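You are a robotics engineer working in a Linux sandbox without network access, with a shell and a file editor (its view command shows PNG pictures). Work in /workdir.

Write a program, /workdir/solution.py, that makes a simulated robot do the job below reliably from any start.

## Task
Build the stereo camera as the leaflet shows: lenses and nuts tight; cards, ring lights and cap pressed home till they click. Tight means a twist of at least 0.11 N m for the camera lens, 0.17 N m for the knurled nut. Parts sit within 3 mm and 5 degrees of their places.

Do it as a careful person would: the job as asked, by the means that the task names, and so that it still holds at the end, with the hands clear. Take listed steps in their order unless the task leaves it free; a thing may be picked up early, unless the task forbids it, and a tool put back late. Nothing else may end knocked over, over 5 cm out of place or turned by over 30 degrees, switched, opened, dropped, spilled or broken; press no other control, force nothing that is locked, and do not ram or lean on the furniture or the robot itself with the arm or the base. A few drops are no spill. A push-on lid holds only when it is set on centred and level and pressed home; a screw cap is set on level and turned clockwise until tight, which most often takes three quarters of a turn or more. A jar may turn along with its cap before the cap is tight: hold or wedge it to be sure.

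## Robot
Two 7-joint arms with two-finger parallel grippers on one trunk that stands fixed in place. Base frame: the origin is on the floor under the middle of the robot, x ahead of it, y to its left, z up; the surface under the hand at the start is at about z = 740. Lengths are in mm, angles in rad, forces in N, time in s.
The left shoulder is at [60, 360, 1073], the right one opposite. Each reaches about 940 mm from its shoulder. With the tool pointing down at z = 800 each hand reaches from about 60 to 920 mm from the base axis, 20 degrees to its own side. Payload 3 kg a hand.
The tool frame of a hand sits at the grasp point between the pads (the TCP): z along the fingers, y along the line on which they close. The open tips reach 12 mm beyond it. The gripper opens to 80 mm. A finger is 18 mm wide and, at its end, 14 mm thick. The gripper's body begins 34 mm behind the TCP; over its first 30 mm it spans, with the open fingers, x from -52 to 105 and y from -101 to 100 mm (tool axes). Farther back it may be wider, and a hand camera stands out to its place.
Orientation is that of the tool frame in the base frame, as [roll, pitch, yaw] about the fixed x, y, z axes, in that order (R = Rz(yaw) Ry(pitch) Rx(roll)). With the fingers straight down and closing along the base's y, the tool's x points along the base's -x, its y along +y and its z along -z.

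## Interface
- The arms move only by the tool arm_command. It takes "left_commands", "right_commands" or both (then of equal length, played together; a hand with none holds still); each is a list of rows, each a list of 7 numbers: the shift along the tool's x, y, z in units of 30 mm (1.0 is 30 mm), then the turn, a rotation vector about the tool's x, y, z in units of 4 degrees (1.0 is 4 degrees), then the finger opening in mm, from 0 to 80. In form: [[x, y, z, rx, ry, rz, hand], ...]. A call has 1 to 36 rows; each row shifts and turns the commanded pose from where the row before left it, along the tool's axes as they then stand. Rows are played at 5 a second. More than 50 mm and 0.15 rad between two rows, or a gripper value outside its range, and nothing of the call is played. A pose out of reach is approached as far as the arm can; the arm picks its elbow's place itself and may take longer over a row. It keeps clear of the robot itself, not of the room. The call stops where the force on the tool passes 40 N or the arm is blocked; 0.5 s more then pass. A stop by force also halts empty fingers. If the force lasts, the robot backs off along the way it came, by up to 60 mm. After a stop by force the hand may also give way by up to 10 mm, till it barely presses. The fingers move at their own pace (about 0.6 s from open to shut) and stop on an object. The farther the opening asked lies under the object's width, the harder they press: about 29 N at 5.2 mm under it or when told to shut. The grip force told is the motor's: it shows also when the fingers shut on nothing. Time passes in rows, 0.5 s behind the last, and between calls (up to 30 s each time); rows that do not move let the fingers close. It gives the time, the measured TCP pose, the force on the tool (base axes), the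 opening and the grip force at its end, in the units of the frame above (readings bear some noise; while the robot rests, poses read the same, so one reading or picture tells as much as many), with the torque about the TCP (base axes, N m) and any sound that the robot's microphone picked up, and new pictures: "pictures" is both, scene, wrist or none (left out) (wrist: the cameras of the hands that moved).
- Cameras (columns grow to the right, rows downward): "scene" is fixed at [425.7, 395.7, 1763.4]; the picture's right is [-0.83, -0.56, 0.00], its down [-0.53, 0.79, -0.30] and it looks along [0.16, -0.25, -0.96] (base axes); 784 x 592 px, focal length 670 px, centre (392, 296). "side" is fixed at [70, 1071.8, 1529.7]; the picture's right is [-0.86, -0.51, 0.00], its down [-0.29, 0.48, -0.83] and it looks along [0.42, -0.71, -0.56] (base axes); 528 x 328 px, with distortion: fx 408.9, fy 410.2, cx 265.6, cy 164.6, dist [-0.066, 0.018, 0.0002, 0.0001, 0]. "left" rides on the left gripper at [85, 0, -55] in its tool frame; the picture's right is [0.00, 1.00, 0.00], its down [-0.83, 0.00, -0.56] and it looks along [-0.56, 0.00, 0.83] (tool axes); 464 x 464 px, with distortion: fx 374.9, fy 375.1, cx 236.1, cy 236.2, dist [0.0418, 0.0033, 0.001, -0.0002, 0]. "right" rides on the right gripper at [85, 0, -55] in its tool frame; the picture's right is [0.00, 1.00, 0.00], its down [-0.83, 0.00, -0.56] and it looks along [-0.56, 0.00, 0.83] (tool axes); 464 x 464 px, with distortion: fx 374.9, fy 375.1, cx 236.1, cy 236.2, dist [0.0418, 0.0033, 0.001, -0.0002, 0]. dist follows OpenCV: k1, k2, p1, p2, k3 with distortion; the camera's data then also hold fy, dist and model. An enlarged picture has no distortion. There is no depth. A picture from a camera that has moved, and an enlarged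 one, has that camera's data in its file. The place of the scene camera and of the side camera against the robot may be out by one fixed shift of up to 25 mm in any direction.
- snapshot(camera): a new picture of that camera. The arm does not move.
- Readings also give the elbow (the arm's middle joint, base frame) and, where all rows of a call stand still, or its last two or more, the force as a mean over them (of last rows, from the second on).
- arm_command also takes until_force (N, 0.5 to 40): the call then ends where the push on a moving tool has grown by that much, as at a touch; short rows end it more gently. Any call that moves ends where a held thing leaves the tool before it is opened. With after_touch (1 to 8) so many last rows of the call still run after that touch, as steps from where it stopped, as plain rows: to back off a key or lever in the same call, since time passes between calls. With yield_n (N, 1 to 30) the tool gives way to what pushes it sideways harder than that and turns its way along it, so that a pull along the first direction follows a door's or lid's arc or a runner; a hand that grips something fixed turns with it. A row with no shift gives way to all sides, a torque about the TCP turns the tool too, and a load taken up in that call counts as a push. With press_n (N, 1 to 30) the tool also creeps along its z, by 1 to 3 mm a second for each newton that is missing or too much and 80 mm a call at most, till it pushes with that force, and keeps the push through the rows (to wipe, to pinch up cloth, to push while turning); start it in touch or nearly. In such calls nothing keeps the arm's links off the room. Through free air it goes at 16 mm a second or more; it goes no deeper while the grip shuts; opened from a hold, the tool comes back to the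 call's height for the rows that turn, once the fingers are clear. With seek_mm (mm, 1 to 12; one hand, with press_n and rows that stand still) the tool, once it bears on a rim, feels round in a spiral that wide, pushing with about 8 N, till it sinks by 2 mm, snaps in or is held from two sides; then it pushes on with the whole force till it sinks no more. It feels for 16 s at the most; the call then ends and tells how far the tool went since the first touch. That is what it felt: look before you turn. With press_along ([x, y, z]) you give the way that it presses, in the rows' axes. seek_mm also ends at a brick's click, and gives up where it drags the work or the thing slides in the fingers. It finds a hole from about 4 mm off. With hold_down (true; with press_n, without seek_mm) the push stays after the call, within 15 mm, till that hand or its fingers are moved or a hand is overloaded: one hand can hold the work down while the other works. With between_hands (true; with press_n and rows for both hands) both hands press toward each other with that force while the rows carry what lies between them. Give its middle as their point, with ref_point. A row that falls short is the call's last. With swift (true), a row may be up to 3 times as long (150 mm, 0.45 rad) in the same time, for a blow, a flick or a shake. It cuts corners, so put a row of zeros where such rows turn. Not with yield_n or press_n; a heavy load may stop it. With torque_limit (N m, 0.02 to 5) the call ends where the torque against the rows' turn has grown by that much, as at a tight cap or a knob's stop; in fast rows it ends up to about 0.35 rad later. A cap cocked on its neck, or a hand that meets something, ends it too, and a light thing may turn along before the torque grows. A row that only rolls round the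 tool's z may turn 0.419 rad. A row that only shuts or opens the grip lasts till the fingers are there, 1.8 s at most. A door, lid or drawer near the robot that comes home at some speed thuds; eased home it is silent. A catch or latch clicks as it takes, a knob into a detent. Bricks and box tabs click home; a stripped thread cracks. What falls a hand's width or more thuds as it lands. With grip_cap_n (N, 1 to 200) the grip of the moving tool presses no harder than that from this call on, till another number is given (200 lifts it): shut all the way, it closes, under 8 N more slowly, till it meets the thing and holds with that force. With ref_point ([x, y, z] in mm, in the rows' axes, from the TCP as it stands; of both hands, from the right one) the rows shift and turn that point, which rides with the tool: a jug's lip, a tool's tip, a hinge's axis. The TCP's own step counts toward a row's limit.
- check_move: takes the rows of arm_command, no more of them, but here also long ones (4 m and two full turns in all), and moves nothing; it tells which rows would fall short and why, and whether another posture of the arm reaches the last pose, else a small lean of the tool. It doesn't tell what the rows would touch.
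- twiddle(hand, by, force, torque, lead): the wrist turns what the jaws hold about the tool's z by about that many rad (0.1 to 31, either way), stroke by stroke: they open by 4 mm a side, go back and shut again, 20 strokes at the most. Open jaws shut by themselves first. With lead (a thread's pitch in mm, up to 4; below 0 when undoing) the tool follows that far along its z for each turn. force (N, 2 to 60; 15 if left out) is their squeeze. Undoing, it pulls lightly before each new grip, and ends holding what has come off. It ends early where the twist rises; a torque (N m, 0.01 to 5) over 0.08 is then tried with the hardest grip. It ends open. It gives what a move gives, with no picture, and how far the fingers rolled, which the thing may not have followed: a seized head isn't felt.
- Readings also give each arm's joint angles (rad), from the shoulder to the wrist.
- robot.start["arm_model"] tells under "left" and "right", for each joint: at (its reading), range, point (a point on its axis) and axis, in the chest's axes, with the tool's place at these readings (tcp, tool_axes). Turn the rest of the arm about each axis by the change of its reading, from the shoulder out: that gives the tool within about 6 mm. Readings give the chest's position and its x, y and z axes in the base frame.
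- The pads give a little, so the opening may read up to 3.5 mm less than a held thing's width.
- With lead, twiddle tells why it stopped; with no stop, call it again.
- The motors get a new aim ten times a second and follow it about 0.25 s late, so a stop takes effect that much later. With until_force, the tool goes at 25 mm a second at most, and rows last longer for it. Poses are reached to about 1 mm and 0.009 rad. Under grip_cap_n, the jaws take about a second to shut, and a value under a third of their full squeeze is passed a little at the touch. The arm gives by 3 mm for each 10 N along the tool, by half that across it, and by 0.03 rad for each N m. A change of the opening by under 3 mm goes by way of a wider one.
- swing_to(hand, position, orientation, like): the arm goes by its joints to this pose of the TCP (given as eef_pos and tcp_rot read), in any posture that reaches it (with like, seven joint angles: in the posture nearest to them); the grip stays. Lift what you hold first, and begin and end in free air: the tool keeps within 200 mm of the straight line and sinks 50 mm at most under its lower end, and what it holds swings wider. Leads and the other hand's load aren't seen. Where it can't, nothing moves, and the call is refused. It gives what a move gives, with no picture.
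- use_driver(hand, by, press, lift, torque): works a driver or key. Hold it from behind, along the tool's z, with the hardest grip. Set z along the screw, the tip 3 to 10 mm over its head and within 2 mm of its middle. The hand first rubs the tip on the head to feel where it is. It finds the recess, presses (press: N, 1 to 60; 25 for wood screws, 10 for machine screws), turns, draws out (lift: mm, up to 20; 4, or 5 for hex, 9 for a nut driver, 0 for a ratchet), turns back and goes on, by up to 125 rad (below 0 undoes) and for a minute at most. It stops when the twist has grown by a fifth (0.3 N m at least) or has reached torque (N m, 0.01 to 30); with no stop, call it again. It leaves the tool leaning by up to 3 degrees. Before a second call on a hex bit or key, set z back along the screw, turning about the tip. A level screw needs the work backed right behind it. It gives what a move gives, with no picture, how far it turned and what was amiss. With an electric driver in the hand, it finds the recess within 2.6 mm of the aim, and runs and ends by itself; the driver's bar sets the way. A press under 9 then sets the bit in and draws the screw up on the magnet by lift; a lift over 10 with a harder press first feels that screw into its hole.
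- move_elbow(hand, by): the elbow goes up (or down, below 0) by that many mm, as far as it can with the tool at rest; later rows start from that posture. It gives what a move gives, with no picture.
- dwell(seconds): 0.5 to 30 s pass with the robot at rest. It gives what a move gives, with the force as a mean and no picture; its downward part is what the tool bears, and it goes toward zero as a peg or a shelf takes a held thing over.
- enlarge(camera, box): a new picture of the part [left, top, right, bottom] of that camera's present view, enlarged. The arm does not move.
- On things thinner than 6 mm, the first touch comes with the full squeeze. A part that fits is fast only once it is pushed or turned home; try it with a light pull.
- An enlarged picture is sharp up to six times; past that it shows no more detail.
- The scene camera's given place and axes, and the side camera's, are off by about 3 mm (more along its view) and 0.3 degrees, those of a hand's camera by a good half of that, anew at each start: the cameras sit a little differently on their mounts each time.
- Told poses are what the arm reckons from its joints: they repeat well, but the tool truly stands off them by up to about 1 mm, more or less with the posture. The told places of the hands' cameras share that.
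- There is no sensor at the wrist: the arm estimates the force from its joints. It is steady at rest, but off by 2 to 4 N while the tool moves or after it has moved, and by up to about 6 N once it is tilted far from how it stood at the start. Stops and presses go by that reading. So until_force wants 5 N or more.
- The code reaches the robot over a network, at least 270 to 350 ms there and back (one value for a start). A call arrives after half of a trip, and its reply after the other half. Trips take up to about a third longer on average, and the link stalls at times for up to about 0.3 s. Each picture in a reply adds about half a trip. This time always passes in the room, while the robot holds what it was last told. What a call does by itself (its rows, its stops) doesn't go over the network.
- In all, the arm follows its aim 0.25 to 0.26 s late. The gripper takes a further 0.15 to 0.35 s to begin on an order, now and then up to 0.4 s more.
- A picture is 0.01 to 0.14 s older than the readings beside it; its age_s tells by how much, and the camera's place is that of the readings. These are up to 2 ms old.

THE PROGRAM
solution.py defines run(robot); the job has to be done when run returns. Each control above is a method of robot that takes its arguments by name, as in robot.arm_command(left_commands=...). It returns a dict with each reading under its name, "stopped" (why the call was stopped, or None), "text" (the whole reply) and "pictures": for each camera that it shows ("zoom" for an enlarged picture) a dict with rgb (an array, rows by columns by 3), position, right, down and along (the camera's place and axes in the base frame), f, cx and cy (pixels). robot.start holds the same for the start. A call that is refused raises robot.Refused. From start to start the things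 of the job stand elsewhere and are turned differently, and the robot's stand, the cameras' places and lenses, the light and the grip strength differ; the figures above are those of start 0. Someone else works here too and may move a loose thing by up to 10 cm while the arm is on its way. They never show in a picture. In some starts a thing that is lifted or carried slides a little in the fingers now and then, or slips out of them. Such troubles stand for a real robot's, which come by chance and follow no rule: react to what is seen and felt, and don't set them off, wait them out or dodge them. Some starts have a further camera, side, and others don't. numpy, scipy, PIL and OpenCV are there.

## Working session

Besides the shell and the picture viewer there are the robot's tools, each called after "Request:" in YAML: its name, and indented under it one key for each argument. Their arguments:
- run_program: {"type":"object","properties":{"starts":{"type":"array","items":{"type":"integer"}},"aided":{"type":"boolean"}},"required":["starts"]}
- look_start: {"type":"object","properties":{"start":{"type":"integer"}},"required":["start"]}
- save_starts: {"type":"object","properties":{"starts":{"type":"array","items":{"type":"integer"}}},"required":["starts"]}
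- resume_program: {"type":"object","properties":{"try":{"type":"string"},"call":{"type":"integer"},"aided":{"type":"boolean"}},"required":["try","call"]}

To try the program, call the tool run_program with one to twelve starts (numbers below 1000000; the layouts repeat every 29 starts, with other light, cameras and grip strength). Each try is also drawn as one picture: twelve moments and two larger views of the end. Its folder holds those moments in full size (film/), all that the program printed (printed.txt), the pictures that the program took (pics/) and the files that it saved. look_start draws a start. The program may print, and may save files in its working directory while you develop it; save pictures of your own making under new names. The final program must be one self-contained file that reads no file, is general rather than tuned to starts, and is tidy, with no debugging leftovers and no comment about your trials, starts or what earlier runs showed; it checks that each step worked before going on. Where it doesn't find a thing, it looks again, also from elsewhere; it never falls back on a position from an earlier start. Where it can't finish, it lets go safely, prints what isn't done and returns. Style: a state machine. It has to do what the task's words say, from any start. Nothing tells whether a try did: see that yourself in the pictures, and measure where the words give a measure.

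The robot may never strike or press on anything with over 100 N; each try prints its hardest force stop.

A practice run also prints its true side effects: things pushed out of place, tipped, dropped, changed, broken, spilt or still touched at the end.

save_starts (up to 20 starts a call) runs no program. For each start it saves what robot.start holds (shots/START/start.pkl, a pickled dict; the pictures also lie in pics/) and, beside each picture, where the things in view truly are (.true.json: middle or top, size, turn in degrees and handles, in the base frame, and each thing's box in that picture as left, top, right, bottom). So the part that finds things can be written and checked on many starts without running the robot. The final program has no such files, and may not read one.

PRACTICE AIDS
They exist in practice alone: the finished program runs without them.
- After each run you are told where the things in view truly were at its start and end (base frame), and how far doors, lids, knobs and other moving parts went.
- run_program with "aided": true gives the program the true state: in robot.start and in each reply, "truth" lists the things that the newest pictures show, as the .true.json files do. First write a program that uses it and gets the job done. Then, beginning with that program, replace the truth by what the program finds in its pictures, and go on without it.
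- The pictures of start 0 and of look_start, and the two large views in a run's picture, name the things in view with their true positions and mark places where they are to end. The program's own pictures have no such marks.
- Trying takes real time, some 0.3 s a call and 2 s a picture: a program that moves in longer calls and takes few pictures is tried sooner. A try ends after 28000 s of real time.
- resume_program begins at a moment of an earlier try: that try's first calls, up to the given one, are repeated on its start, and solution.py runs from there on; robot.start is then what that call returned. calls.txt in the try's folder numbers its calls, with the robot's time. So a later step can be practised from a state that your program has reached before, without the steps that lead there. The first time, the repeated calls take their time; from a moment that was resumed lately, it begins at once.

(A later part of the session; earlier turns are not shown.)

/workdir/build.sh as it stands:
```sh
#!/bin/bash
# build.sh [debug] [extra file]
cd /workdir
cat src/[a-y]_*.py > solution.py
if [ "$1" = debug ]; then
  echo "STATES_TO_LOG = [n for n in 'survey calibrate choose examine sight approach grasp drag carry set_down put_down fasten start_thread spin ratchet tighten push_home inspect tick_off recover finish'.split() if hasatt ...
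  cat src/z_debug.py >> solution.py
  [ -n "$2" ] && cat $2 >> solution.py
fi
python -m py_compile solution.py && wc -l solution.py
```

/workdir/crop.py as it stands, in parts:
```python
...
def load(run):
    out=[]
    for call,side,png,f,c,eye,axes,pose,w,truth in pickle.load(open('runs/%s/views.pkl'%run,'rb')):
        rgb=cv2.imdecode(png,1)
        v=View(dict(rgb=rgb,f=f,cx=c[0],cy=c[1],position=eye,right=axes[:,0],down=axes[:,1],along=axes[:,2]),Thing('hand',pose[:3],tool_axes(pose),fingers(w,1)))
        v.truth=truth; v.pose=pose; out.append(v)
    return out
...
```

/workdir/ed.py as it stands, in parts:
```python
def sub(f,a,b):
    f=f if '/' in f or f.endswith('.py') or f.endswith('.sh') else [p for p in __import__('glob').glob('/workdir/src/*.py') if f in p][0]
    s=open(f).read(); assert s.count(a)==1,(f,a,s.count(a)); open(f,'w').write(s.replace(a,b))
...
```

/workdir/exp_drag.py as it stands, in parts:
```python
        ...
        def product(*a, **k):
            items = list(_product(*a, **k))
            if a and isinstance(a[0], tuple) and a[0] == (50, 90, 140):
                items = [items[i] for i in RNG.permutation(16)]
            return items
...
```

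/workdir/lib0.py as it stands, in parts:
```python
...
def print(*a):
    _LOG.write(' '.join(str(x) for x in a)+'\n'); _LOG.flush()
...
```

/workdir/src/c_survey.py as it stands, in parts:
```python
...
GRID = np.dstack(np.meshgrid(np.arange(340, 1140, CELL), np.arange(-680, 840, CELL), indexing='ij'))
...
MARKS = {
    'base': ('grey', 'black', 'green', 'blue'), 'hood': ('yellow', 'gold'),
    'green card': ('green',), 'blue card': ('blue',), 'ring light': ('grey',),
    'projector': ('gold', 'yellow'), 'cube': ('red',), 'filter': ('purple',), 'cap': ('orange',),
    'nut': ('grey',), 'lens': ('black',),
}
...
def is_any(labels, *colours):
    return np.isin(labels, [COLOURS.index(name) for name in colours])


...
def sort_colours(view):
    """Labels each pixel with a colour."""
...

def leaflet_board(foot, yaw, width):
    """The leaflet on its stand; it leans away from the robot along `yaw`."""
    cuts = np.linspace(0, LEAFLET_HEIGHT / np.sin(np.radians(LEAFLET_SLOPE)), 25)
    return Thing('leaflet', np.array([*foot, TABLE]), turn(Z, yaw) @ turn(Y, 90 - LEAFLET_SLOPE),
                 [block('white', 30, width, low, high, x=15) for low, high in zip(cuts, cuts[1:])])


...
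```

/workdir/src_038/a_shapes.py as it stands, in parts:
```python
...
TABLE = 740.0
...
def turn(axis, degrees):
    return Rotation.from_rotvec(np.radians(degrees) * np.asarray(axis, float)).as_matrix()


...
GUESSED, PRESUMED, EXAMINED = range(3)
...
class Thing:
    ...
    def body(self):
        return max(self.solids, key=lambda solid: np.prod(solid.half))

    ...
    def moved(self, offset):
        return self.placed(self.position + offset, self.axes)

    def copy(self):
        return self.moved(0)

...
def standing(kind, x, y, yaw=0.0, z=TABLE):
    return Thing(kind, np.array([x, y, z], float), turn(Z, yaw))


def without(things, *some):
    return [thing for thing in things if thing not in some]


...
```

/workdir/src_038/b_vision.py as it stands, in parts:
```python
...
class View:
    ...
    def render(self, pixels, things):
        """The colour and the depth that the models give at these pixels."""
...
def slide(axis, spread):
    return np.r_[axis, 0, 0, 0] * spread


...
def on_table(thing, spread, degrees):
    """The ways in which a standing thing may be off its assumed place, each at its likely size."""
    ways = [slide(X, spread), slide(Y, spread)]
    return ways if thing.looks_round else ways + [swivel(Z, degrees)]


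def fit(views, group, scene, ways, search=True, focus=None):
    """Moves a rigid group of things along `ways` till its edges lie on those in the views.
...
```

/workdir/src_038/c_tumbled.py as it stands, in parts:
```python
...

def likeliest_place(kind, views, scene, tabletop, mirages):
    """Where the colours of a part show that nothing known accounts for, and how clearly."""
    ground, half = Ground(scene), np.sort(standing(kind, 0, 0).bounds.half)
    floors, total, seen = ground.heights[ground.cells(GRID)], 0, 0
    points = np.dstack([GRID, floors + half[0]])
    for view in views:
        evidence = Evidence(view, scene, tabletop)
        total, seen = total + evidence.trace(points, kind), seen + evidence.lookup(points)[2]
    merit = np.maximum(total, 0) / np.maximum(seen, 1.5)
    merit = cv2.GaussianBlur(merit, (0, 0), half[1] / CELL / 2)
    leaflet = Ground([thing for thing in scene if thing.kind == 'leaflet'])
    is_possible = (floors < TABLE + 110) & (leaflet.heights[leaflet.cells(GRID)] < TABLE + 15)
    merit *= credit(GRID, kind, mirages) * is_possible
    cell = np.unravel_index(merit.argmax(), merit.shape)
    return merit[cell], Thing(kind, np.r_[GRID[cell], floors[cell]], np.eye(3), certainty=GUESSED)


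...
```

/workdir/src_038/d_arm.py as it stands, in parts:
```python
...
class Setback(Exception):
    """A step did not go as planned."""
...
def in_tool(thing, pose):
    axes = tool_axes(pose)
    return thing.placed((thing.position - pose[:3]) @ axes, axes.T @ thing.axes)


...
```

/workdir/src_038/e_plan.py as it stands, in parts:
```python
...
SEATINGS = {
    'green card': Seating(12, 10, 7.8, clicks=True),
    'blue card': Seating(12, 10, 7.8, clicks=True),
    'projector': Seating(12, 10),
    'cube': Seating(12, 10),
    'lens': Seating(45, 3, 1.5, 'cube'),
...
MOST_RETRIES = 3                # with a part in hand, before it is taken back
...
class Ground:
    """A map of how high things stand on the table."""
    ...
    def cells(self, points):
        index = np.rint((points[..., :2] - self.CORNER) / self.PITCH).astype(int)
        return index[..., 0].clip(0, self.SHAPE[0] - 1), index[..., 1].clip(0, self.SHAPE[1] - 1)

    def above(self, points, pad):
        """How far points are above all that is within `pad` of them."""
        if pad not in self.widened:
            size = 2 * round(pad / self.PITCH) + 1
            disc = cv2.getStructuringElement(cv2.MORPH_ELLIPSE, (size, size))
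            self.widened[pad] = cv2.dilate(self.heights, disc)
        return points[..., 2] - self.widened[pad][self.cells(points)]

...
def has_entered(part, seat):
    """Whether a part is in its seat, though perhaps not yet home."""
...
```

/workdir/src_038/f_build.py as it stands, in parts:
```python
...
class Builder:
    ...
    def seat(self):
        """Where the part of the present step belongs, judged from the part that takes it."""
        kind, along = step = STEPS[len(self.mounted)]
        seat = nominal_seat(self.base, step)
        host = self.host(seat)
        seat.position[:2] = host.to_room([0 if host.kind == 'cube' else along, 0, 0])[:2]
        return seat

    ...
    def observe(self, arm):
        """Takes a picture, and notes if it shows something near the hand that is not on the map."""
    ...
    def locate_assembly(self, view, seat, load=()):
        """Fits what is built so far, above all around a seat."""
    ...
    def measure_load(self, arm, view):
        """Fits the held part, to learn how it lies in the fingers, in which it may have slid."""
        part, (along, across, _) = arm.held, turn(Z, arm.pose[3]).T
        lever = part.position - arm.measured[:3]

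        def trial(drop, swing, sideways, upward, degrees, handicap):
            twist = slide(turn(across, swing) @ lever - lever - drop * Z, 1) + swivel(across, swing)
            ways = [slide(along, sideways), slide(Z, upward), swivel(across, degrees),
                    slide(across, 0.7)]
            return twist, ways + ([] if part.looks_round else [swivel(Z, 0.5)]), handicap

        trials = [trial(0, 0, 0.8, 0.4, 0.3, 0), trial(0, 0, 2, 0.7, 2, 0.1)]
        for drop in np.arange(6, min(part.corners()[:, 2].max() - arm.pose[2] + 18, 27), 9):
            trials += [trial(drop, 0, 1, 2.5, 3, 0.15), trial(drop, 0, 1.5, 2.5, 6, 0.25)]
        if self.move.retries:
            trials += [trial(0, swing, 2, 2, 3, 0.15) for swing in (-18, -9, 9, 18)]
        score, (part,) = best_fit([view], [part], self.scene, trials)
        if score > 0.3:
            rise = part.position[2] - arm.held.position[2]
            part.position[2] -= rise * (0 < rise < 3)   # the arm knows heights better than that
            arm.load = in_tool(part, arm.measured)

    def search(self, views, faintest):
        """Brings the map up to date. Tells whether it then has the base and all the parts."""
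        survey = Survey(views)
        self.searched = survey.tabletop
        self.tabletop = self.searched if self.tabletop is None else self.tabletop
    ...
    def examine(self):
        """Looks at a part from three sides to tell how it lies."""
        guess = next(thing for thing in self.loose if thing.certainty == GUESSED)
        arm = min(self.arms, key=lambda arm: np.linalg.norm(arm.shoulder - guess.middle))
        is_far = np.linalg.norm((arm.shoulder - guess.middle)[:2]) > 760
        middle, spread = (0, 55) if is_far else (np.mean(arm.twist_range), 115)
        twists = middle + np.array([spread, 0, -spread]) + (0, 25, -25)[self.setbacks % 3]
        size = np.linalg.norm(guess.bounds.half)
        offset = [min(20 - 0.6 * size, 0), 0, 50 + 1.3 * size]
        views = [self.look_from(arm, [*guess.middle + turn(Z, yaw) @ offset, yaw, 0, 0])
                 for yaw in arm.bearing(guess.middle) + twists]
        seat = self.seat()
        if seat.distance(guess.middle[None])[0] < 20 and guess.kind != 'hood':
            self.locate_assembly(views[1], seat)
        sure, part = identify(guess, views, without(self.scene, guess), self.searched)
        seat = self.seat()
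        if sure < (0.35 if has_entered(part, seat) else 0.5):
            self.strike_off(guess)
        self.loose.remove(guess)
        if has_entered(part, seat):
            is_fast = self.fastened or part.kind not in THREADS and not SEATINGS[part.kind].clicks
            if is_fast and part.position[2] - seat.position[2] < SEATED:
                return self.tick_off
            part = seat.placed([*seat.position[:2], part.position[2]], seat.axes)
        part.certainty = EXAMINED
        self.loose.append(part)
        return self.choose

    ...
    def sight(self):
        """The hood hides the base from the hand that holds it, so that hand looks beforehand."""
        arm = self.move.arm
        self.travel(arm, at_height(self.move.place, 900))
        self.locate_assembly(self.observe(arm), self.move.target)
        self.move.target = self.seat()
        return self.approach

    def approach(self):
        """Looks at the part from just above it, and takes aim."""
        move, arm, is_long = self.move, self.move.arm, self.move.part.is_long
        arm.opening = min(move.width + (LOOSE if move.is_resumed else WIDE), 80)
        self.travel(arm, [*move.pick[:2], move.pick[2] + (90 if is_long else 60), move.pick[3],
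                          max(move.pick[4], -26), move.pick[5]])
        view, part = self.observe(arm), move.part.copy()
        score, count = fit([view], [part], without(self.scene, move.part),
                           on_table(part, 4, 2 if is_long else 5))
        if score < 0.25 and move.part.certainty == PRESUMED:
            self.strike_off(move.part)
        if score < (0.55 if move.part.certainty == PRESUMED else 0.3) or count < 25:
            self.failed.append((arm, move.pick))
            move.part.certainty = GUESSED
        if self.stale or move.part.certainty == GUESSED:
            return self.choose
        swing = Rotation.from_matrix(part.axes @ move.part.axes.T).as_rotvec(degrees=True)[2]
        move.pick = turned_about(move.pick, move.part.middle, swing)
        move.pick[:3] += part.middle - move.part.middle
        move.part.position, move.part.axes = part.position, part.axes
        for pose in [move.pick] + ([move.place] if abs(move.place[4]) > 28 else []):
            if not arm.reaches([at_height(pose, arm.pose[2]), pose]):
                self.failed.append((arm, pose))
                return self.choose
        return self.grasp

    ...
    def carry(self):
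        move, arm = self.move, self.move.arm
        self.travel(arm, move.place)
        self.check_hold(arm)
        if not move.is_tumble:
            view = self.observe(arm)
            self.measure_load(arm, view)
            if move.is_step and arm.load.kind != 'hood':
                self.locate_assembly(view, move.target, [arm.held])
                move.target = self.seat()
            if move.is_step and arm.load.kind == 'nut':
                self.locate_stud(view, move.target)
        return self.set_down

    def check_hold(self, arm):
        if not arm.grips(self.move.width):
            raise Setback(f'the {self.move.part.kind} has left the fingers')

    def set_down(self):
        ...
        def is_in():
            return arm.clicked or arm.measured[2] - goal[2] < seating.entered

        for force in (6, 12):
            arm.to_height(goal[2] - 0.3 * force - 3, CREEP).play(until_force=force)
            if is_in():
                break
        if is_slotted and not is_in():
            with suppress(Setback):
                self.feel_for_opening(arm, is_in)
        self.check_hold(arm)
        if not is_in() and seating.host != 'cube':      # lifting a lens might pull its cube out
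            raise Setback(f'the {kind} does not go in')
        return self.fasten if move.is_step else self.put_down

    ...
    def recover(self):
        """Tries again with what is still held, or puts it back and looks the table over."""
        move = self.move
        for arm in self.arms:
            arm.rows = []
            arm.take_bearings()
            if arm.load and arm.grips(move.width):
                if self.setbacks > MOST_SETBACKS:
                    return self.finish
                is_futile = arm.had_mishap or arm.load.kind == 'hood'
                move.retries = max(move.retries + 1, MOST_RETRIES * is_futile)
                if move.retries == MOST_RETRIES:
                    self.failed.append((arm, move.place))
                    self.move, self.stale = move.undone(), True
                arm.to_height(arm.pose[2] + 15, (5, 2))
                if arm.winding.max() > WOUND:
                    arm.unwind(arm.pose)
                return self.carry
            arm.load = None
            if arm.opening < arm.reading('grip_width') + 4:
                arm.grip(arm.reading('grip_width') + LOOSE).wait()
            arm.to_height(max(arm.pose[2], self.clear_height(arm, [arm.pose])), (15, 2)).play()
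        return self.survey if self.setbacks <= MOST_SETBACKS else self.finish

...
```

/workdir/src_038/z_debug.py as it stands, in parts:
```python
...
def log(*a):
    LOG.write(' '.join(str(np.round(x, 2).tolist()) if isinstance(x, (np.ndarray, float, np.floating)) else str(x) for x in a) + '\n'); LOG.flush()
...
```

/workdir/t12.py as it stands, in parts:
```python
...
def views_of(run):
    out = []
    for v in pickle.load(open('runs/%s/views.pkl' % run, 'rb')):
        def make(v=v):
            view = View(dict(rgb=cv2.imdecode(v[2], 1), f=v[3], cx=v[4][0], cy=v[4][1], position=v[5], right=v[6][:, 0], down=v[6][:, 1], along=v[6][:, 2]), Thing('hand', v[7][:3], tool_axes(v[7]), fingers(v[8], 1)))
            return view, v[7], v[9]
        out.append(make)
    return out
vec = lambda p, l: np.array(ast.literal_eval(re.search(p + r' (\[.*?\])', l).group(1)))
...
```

```bash
cd /workdir; grep -n "class Ground" src/*.py; sed -n '/^class Ground/,/^BARE_TABLE/p' src/e_plan.py; sed -n '1,74p' src/e_plan.py; cat ed.py
```

```text
src/e_plan.py:100:class Ground:
class Ground:
    """A map of how high things stand on the table."""
    PITCH, CORNER, SHAPE = 2.0, np.array([200.0, -800.0]), (550, 900)

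    def __init__(self, things):
        self.heights = np.full(self.SHAPE, TABLE, np.float32)
        hulls = [thing.to_room(solid.corners()) for thing in things for solid in thing.solids]
        for hull in sorted(hulls, key=lambda points: points[:, 2].max()):
            cells = np.rint((hull[:, :2] - self.CORNER) / self.PITCH).astype(np.int32)
            outline = cv2.convexHull(cells[:, ::-1].copy())
            cv2.fillConvexPoly(self.heights, outline, hull[:, 2].max())
        self.widened = {}

    def cells(self, points):
        index = np.rint((points[..., :2] - self.CORNER) / self.PITCH).astype(int)
        return index[..., 0].clip(0, self.SHAPE[0] - 1), index[..., 1].clip(0, self.SHAPE[1] - 1)

    def above(self, points, pad):
        """How far points are above all that is within `pad` of them."""
        if pad not in self.widened:
            size = 2 * round(pad / self.PITCH) + 1
            disc = cv2.getStructuringElement(cv2.MORPH_ELLIPSE, (size, size))
            self.widened[pad] = cv2.dilate(self.heights, disc)
        return points[..., 2] - self.widened[pad][self.cells(points)]

    def headroom(self, poses, points, pad):
        """For each pose, how far the lowest of these points of the tool is above the things."""
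        points = poses[:, None, :3] + points @ tool_axes(poses).transpose(0, 2, 1)
        return self.above(points, pad).min(1)

    def shortfall(self, poses, opening):
        """How much higher each pose has to be for the hand to just clear everything."""
        return np.maximum(1.5 - self.headroom(poses, finger_points(opening), 2),
                          4.5 - self.headroom(poses, BODY_POINTS, 6))

    def elbow_room(self, tabletop):
        """For each cell, how far it is from any thing and from the table's edge."""
        outline = cv2.convexHull(np.column_stack(self.cells(GRID[tabletop])[::-1]).astype(np.int32))
        free = cv2.fillConvexPoly(np.zeros(self.SHAPE, np.uint8), outline, 1)
        free[self.heights > TABLE + 1] = 0
        return cv2.distanceTransform(free, cv2.DIST_L2, 5) * self.PITCH


BARE_TABLE = Ground([])


# ---------------------------------------------------------------------------------------------
# Planning
# ---------------------------------------------------------------------------------------------

@dataclass(frozen=True)
class Grip:
    """A way to hold a part."""
    width: float                # between the pads
    tips: float                 # height of the fingertips above its foot
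    period: float = 15          # the hand may be turned by any multiple of this
    across: float = 0           # yaw of the hand against the part
    tilts: tuple = (0, 10, -10, 18, -18, 26, -26, 33, -33)

    def pose(self, thing, yaw, tilt):
        drop = 12 * np.cos(np.radians(tilt)) + 9 * abs(np.sin(np.radians(tilt)))
        return np.array([*thing.position[:2], thing.position[2] + self.tips + drop, yaw, tilt, 0])


@dataclass(frozen=True)
class Seating:
    """How a kind of part goes into the camera."""
    height: float               # of its foot above the table once it is home
    depth: float                # how far above that it may first bear on a rim
    entered: float = 2.5        # within this of home, it has passed that rim
    host: str = 'base'          # what it sits in
    clicks: bool = False


@dataclass(frozen=True)
class Thread:
    """How a part is screwed on."""
    travel: float
    pitch: float
    torque: float               # N m to tighten it with
    stroke: float               # degrees that the hand turns from where it sets the part on
    tilt: float


# The first grip seats a part. A second one, by a round top, only moves it about the table.
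GRIPS = {
    'base': [Grip(74.8, 4, 180, tilts=(0, 10, -10, 18))],
    'green card': [Grip(9.7, 27, 180, across=90)],
    'blue card': [Grip(9.7, 27, 180, across=90)],
    'projector': [Grip(33.8, 25, 180), Grip(17.8, 47.5)],
    'cube': [Grip(29.7, 13, 90), Grip(28.0, 32)],
    'lens': [Grip(29.2, 20.5)],
    'hood': [Grip(53.8, 53, 180, tilts=(0, 10, 18)), Grip(21.8, 78.8)],
    'nut': [Grip(24.2, 2.5, 10)],
    'filter': [Grip(33.1, 6.5)],
    'ring light': [Grip(53.4, 3.5)],
    'cap': [Grip(29.0, 3)],
}
SEATINGS = {
    'green card': Seating(12, 10, 7.8, clicks=True),
    'blue card': Seating(12, 10, 7.8, clicks=True),
    'projector': Seating(12, 10),
    'cube': Seating(12, 10),
    'lens': Seating(45, 3, 1.5, 'cube'),
    'hood': Seating(12, 13),
    'nut': Seating(17, 2, 1.2),
    'filter': Seating(90, 6, 2.5, 'hood'),
    'ring light': Seating(90, 6, 4, 'hood', clicks=True),
    'cap': Seating(90, 6, 4, 'hood', clicks=True),
}
THREADS = {'lens': Thread(2.2, 0.75, 0.17, 80, 0), 'nut': Thread(6.0, 1.0, 0.17, 76, -26)}

# The opening asked for, less a part's width. A part that slips from a gentle hold is not shot away.
WIDE, LOOSE, GENTLE, SNUG, FIRM = 13.0, 8.0, -3.4, -5.5, -11.0

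MOST_RETRIES = 3                # with a part in hand, before it is taken back

# The leaflet's steps: each part, and its place along the base.
def sub(f,a,b):
    f=f if '/' in f or f.endswith('.py') or f.endswith('.sh') else [p for p in __import__('glob').glob('/workdir/src/*.py') if f in p][0]
    s=open(f).read(); assert s.count(a)==1,(f,a,s.count(a)); open(f,'w').write(s.replace(a,b))
def between(f,a,b,new):
    f=[p for p in __import__('glob').glob('/workdir/src/*.py') if f in p][0]
    s=open(f).read(); i=s.index(a); j=s.index(b,i) if b else len(s); open(f,'w').write(s[:i]+new+s[j:])
```

```bash
cd /workdir; cp -r src src_039; grep -n -E "^(!!|end|   (identify|likeliest))" runs/039_start146/log.txt | cut -c1-160; python - <<'EOF'
from ed import *
sub('c_tumbled','''def likeliest_place(kind, views, scene, tabletop, mirages):
''','''def by_leaflet(points, scene, margin):
    """Whether points lie, as seen from above, within a margin of the leaflet."""
    leaflet = Ground([thing for thing in scene if thing.kind == 'leaflet'])
    return points[..., 2] - leaflet.above(points, margin) > TABLE + 15


def likeliest_place(kind, views, scene, tabletop, mirages):
''')
sub('c_tumbled','''    leaflet = Ground([thing for thing in scene if thing.kind == 'leaflet'])
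    is_possible = (floors < TABLE + 110) & (leaflet.heights[leaflet.cells(GRID)] < TABLE + 15)
''','''    is_possible = (floors < TABLE + 110) & ~by_leaflet(points, scene, 0)
''')
sub('f_build','''        if sure < (0.35 if has_entered(part, seat) else 0.5):
''','''        if sure < (0.5 if by_leaflet(part.middle, self.scene, 60) else 0.35):   # paper deceives
''')
sub('f_build','''(0.55 if move.part.certainty == PRESUMED else 0.3) or count < 25''','''(0.55 if move.part.certainty == PRESUMED else 0.25) or count < 25''')
sub('c_survey','''def leaflet_board(foot, yaw, width):
''','''def lengthwise_error(view, thing):
    """How far along its length a long thing of one colour shows from its assumed place."""
    pixels = np.array(list(product(*(range(4, size, 8) for size in view.rgb.shape[1::-1]))))
    marked = is_any(sort_colours(view)[pixels[:, 1], pixels[:, 0]], *MARKS[thing.kind])

    def misfit(shift):
        colour, _ = view.render(pixels, [thing.moved(shift * thing.axes[:, 0])])
        return np.mean(is_any(colour, thing.body.colour) != marked)

    best = min(range(-100, 101, 10), key=misfit)
    return abs(best) * (misfit(0) > 2 * misfit(best) + 0.02)


def leaflet_board(foot, yaw, width):
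''')
sub('f_build','''            self.measure_load(arm, view)
            if move.is_step and arm.load.kind != 'hood':
''','''            self.measure_load(arm, view)
            if arm.load.kind == 'hood':
                if not move.retries and lengthwise_error(view, arm.held) > 15:
                    raise Setback('the fingers have the hood off its middle')
            elif move.is_step:
''')
sub('f_build','''        self.locate_assembly(self.observe(arm), self.move.target)
        self.move.target = self.seat()
        return self.approach
''','''        view = self.observe(arm)
        self.locate_assembly(view, self.move.target)
        self.move.target = self.seat()
        for index, part in enumerate(self.mounted):
            ways, rest = on_table(part, 1, 1) + [slide(Z, 1)], without(self.assembly, part)
            score, count = fit([view], [part.copy()], rest, ways, False)
            if score < 0.2 and count > 40 and not SEATINGS[part.kind].clicks:
                print(f'A {part.kind} has been knocked out of its seat')
                del self.mounted[index:]
                return self.finish
        return self.approach
''')
sub('f_build','''"""The hood hides the base from the hand that holds it, so that hand looks beforehand."""''','''"""Looks at all that the hood is to cover, which the hand can't see once it holds it."""''')
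sub('f_build','''        if not is_in() and seating.host != 'cube':      # lifting a lens might pull its cube out
''','''        must_stay = seating.host == 'cube' or move.retries > MOST_RETRIES   # a cube would come along
        if not is_in() and not must_stay:
''')
sub('f_build','''is_futile = arm.had_mishap or arm.load.kind == 'hood'
''','''is_futile = arm.had_mishap or move.is_tumble or arm.load.kind == 'hood'
''')
EOF
grep -n "def body" -A4 src/a_shapes.py; grep -n "def moved" -A3 src/a_shapes.py; grep -n "def has_entered" -A8 src/*.py
```

```text
124:!! carry Setback the projector has left the fingers 
144:   likeliest projector 6 merit 0.46 [920.0, 272.0, 782.2] 
157:   identify projector sure 0.36 [920.07, 279.03, 764.97] lean 125 guess [920.0, 272.0, 782.2] 
158:!! examine Setback the projector is not where it was thought to be 
178:   likeliest projector 6 merit 0.44 [472.0, 608.0, 770.95] 
191:   identify projector sure 0.84 [475.26, 604.84, 756.9] lean 90 guess [472.0, 608.0, 770.95] 
218:   identify projector sure 0.83 [501.06, 635.8, 770.95] lean 0 guess [499.37, 630.85, 770.95] 
869:end 1100.6 15
203:    def body(self):
204-        return max(self.solids, key=lambda solid: np.prod(solid.half))
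205-
206-    @property
207-    def lean(self):
232:    def moved(self, offset):
233-        return self.placed(self.position + offset, self.axes)
234-
235-    def copy(self):
src/e_plan.py:151:def has_entered(part, seat):
src/e_plan.py-152-    """Whether a part is in its seat, though perhaps not yet home."""
src/e_plan.py-153-    play, lean, offset = (THREADS[seat.kind].travel, 15, 5) if seat.kind in THREADS else (0, 5, 3)
src/e_plan.py-154-    off = part.position - seat.position
src/e_plan.py-155-    return (part.kind == seat.kind and part.lean < lean and np.linalg.norm(off[:2]) < offset
src/e_plan.py-156-            and -3 < off[2] < SEATINGS[seat.kind].entered + play
src/e_plan.py-157-            and abs(wrap(part.yaw - seat.yaw, SYMMETRY.get(seat.kind, 1))) < 6)
src/e_plan.py-158-
src/e_plan.py-159-
```

```bash
cd /workdir; export OMP_NUM_THREADS=1; python - <<'EOF'
from ed import *
sub('f_build','''        must_stay = seating.host == 'cube' or move.retries > MOST_RETRIES   # a cube would come along
        if not is_in() and not must_stay:
''','''        # Lifting a lens might pull its cube out; a part that was taken back has no other place.
        if not is_in() and seating.host != 'cube' and move.retries <= MOST_RETRIES:
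''')
sub('f_build','''            arm.load = in_tool(part, arm.measured)

''','''            arm.load = in_tool(part, arm.measured)
        if part.kind == 'hood' and not self.move.retries:
            if score < 0.3 or lengthwise_error(view, part) > 15:
                raise Setback('the fingers have the hood off its middle')

''')
sub('f_build','''            if arm.load.kind == 'hood':
                if not move.retries and lengthwise_error(view, arm.held) > 15:
                    raise Setback('the fingers have the hood off its middle')
            elif move.is_step:
''','''            if move.is_step and arm.load.kind != 'hood':
''')
EOF
cat > t42.py <<'EOF'
from t12 import *
import glob
n=0
for f in sorted(glob.glob('runs/03[1-9]_*/log.txt')):
    run=f.split('/')[1]; L=open(f).read().split('\n'); V=None
    for i,l in enumerate(L):
        if l.startswith('   plan'): plan=l
        m=re.match(r'      fit best_fit (hood) 1 ',l)
        if m and L[i-1].startswith('   look') and m.group(1) in plan and any(x.startswith('== carry') for x in L[i-5:i]):
            try: V=V or views_of(run)
            except Exception: continue
            view,pose,_=V[int(L[i-1].split()[1])]()
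            at=vec(' at',l); yaw=float(re.search(r'\] (\S+) *$',l).group(1)); t0=time.time()
            out=[lengthwise_error(view,standing('hood',*(at[:2]+(turn(Z,yaw)@X)[:2]*off),yaw,at[2])) for off in (0,-75,60)]
            n+=1
            if out[0] or min(out[1:])<15 and '53.8' in plan: print(run,i,plan.split()[3:5],round(pose[4]),out,round((time.time()-t0)/3,2))
print(n)
EOF
python t42.py
```

```text
031_start242 123 ['relocate', '53.8'] 0 [np.int64(0), np.int64(0), np.int64(60)] 0.24
031_start242 512 ['step', '53.8'] 0 [np.int64(0), np.int64(0), np.int64(60)] 0.25
031_start249 123 ['relocate', '53.8'] 0 [np.int64(0), np.int64(0), np.int64(60)] 0.25Traceback (most recent call last):
  File "/workdir/t42.py", line 13, in <module>
    at=vec(' at',l); yaw=float(re.search(r'\] (\S+) *$',l).group(1)); t0=time.time()
                               ^^^^^^^^^^^^^^^^^^^^^^^^^^^^^^^^^
AttributeError: 'NoneType' object has no attribute 'group'
```

```bash
cd /workdir; export OMP_NUM_THREADS=1; sed -i "s/r'\\\\\] (\\\\S+) \*\$'/r'at \\\\[.*?\\\\] (\\\\S+)'/" t42.py; grep -n "yaw=float" t42.py; python t42.py
```

```text
13:            at=vec(' at',l); yaw=float(re.search(r'at \[.*?\] (\S+)',l).group(1)); t0=time.time()
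031_start242 123 ['relocate', '53.8'] 0 [np.int64(0), np.int64(0), np.int64(60)] 0.24
031_start242 512 ['step', '53.8'] 0 [np.int64(0), np.int64(0), np.int64(60)] 0.25
031_start249 123 ['relocate', '53.8'] 0 [np.int64(0), np.int64(0), np.int64(60)] 0.23
035_start52 124 ['relocate', '53.8'] 18 [np.int64(0), np.int64(0), np.int64(60)] 0.23
035_start52 419 ['step', '53.8'] 0 [np.int64(0), np.int64(0), np.int64(60)] 0.23
035_start57 374 ['relocate', '53.8'] 0 [np.int64(0), np.int64(0), np.int64(60)] 0.24
035_start57 535 ['step', '53.8'] 0 [np.int64(0), np.int64(0), np.int64(60)] 0.25
036_start110 104 ['relocate', '53.8'] 18 [np.int64(0), np.int64(0), np.int64(60)] 0.22
036_start110 460 ['step', '53.8'] 0 [np.int64(0), np.int64(0), np.int64(60)] 0.27
036_start111 441 ['step', '53.8'] 0 [np.int64(0), np.int64(0), np.int64(60)] 0.24
036_start112 244 ['relocate', '53.8'] 0 [np.int64(0), np.int64(0), np.int64(60)] 0.23
036_start112 481 ['step', '53.8'] 0 [np.int64(0), np.int64(0), np.int64(60)] 0.24
036_start115 406 ['step', '53.8'] 0 [np.int64(0), np.int64(0), np.int64(60)] 0.24
037_start123 382 ['step', '53.8'] 0 [np.int64(0), np.int64(0), np.int64(60)] 0.24
038_start133 137 ['relocate', '53.8'] 0 [np.int64(0), np.int64(0), np.int64(60)] 0.22
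038_start133 378 ['step', '53.8'] 0 [np.int64(0), np.int64(0), np.int64(60)] 0.22
038_start134 649 ['step', '53.8'] 0 [np.int64(0), np.int64(0), np.int64(60)] 0.24
038_start136 453 ['step', '53.8'] 0 [np.int64(0), np.int64(0), np.int64(60)] 0.24
038_start139 122 ['relocate', '53.8'] 18 [np.int64(0), np.int64(0), np.int64(60)] 0.22
038_start139 382 ['step', '53.8'] 0 [np.int64(0), np.int64(0), np.int64(60)] 0.24
039_start143 334 ['step', '53.8'] 0 [np.int64(60), np.int64(20), np.int64(0)] 0.24
039_start143 356 ['step', '53.8'] 1 [np.int64(50), np.int64(0), np.int64(0)] 0.25
039_start143 477 ['step', '53.8'] -1 [np.int64(0), np.int64(70), np.int64(0)] 0.23
039_start143 562 ['step', '53.8'] 18 [np.int64(0), np.int64(70), np.int64(0)] 0.2
039_start143 626 ['step', '53.8'] 18 [np.int64(0), np.int64(0), np.int64(60)] 0.21
039_start143 647 ['step', '53.8'] 18 [np.int64(0), np.int64(0), np.int64(60)] 0.21
039_start144 331 ['step', '53.8'] 0 [np.int64(0), np.int64(0), np.int64(60)] 0.24
039_start152 380 ['step', '53.8'] 0 [np.int64(0), np.int64(0), np.int64(60)] 0.22
127
```

```bash
cd /workdir; export OMP_NUM_THREADS=1; python - <<'EOF'
from ed import *
sub('c_survey','''    best = min(range(-100, 101, 10), key=misfit)
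    return abs(best) * (misfit(0) > 2 * misfit(best) + 0.02)
''','''    best = min(range(-100, 101, 5), key=misfit)
    return abs(best) if misfit(0) > 1.5 * misfit(best) + 0.02 else 0
''')
EOF
python t42.py; ./build.sh debug; awk 'length>100' src/[a-y]_*.py; (time python fake.py 2 drop:3,move:filter) 2>&1 | tail -12
```

```text
039_start143 334 ['step', '53.8'] 0 [55, 20, 100] 0.38
039_start143 356 ['step', '53.8'] 1 [55, 0, 100] 0.38
039_start143 647 ['step', '53.8'] 18 [0, 0, 60] 0.32
127
2533 solution.py
Setback: the projector has left the fingers
Setback: the filter is not where it was thought to be
seated 15 t 920.5000000000417

real	2m2.626s
user	2m0.515s
sys	0m1.272s
```

```bash
cd /workdir; cp -r src src_040
```

```text
(no output)
```

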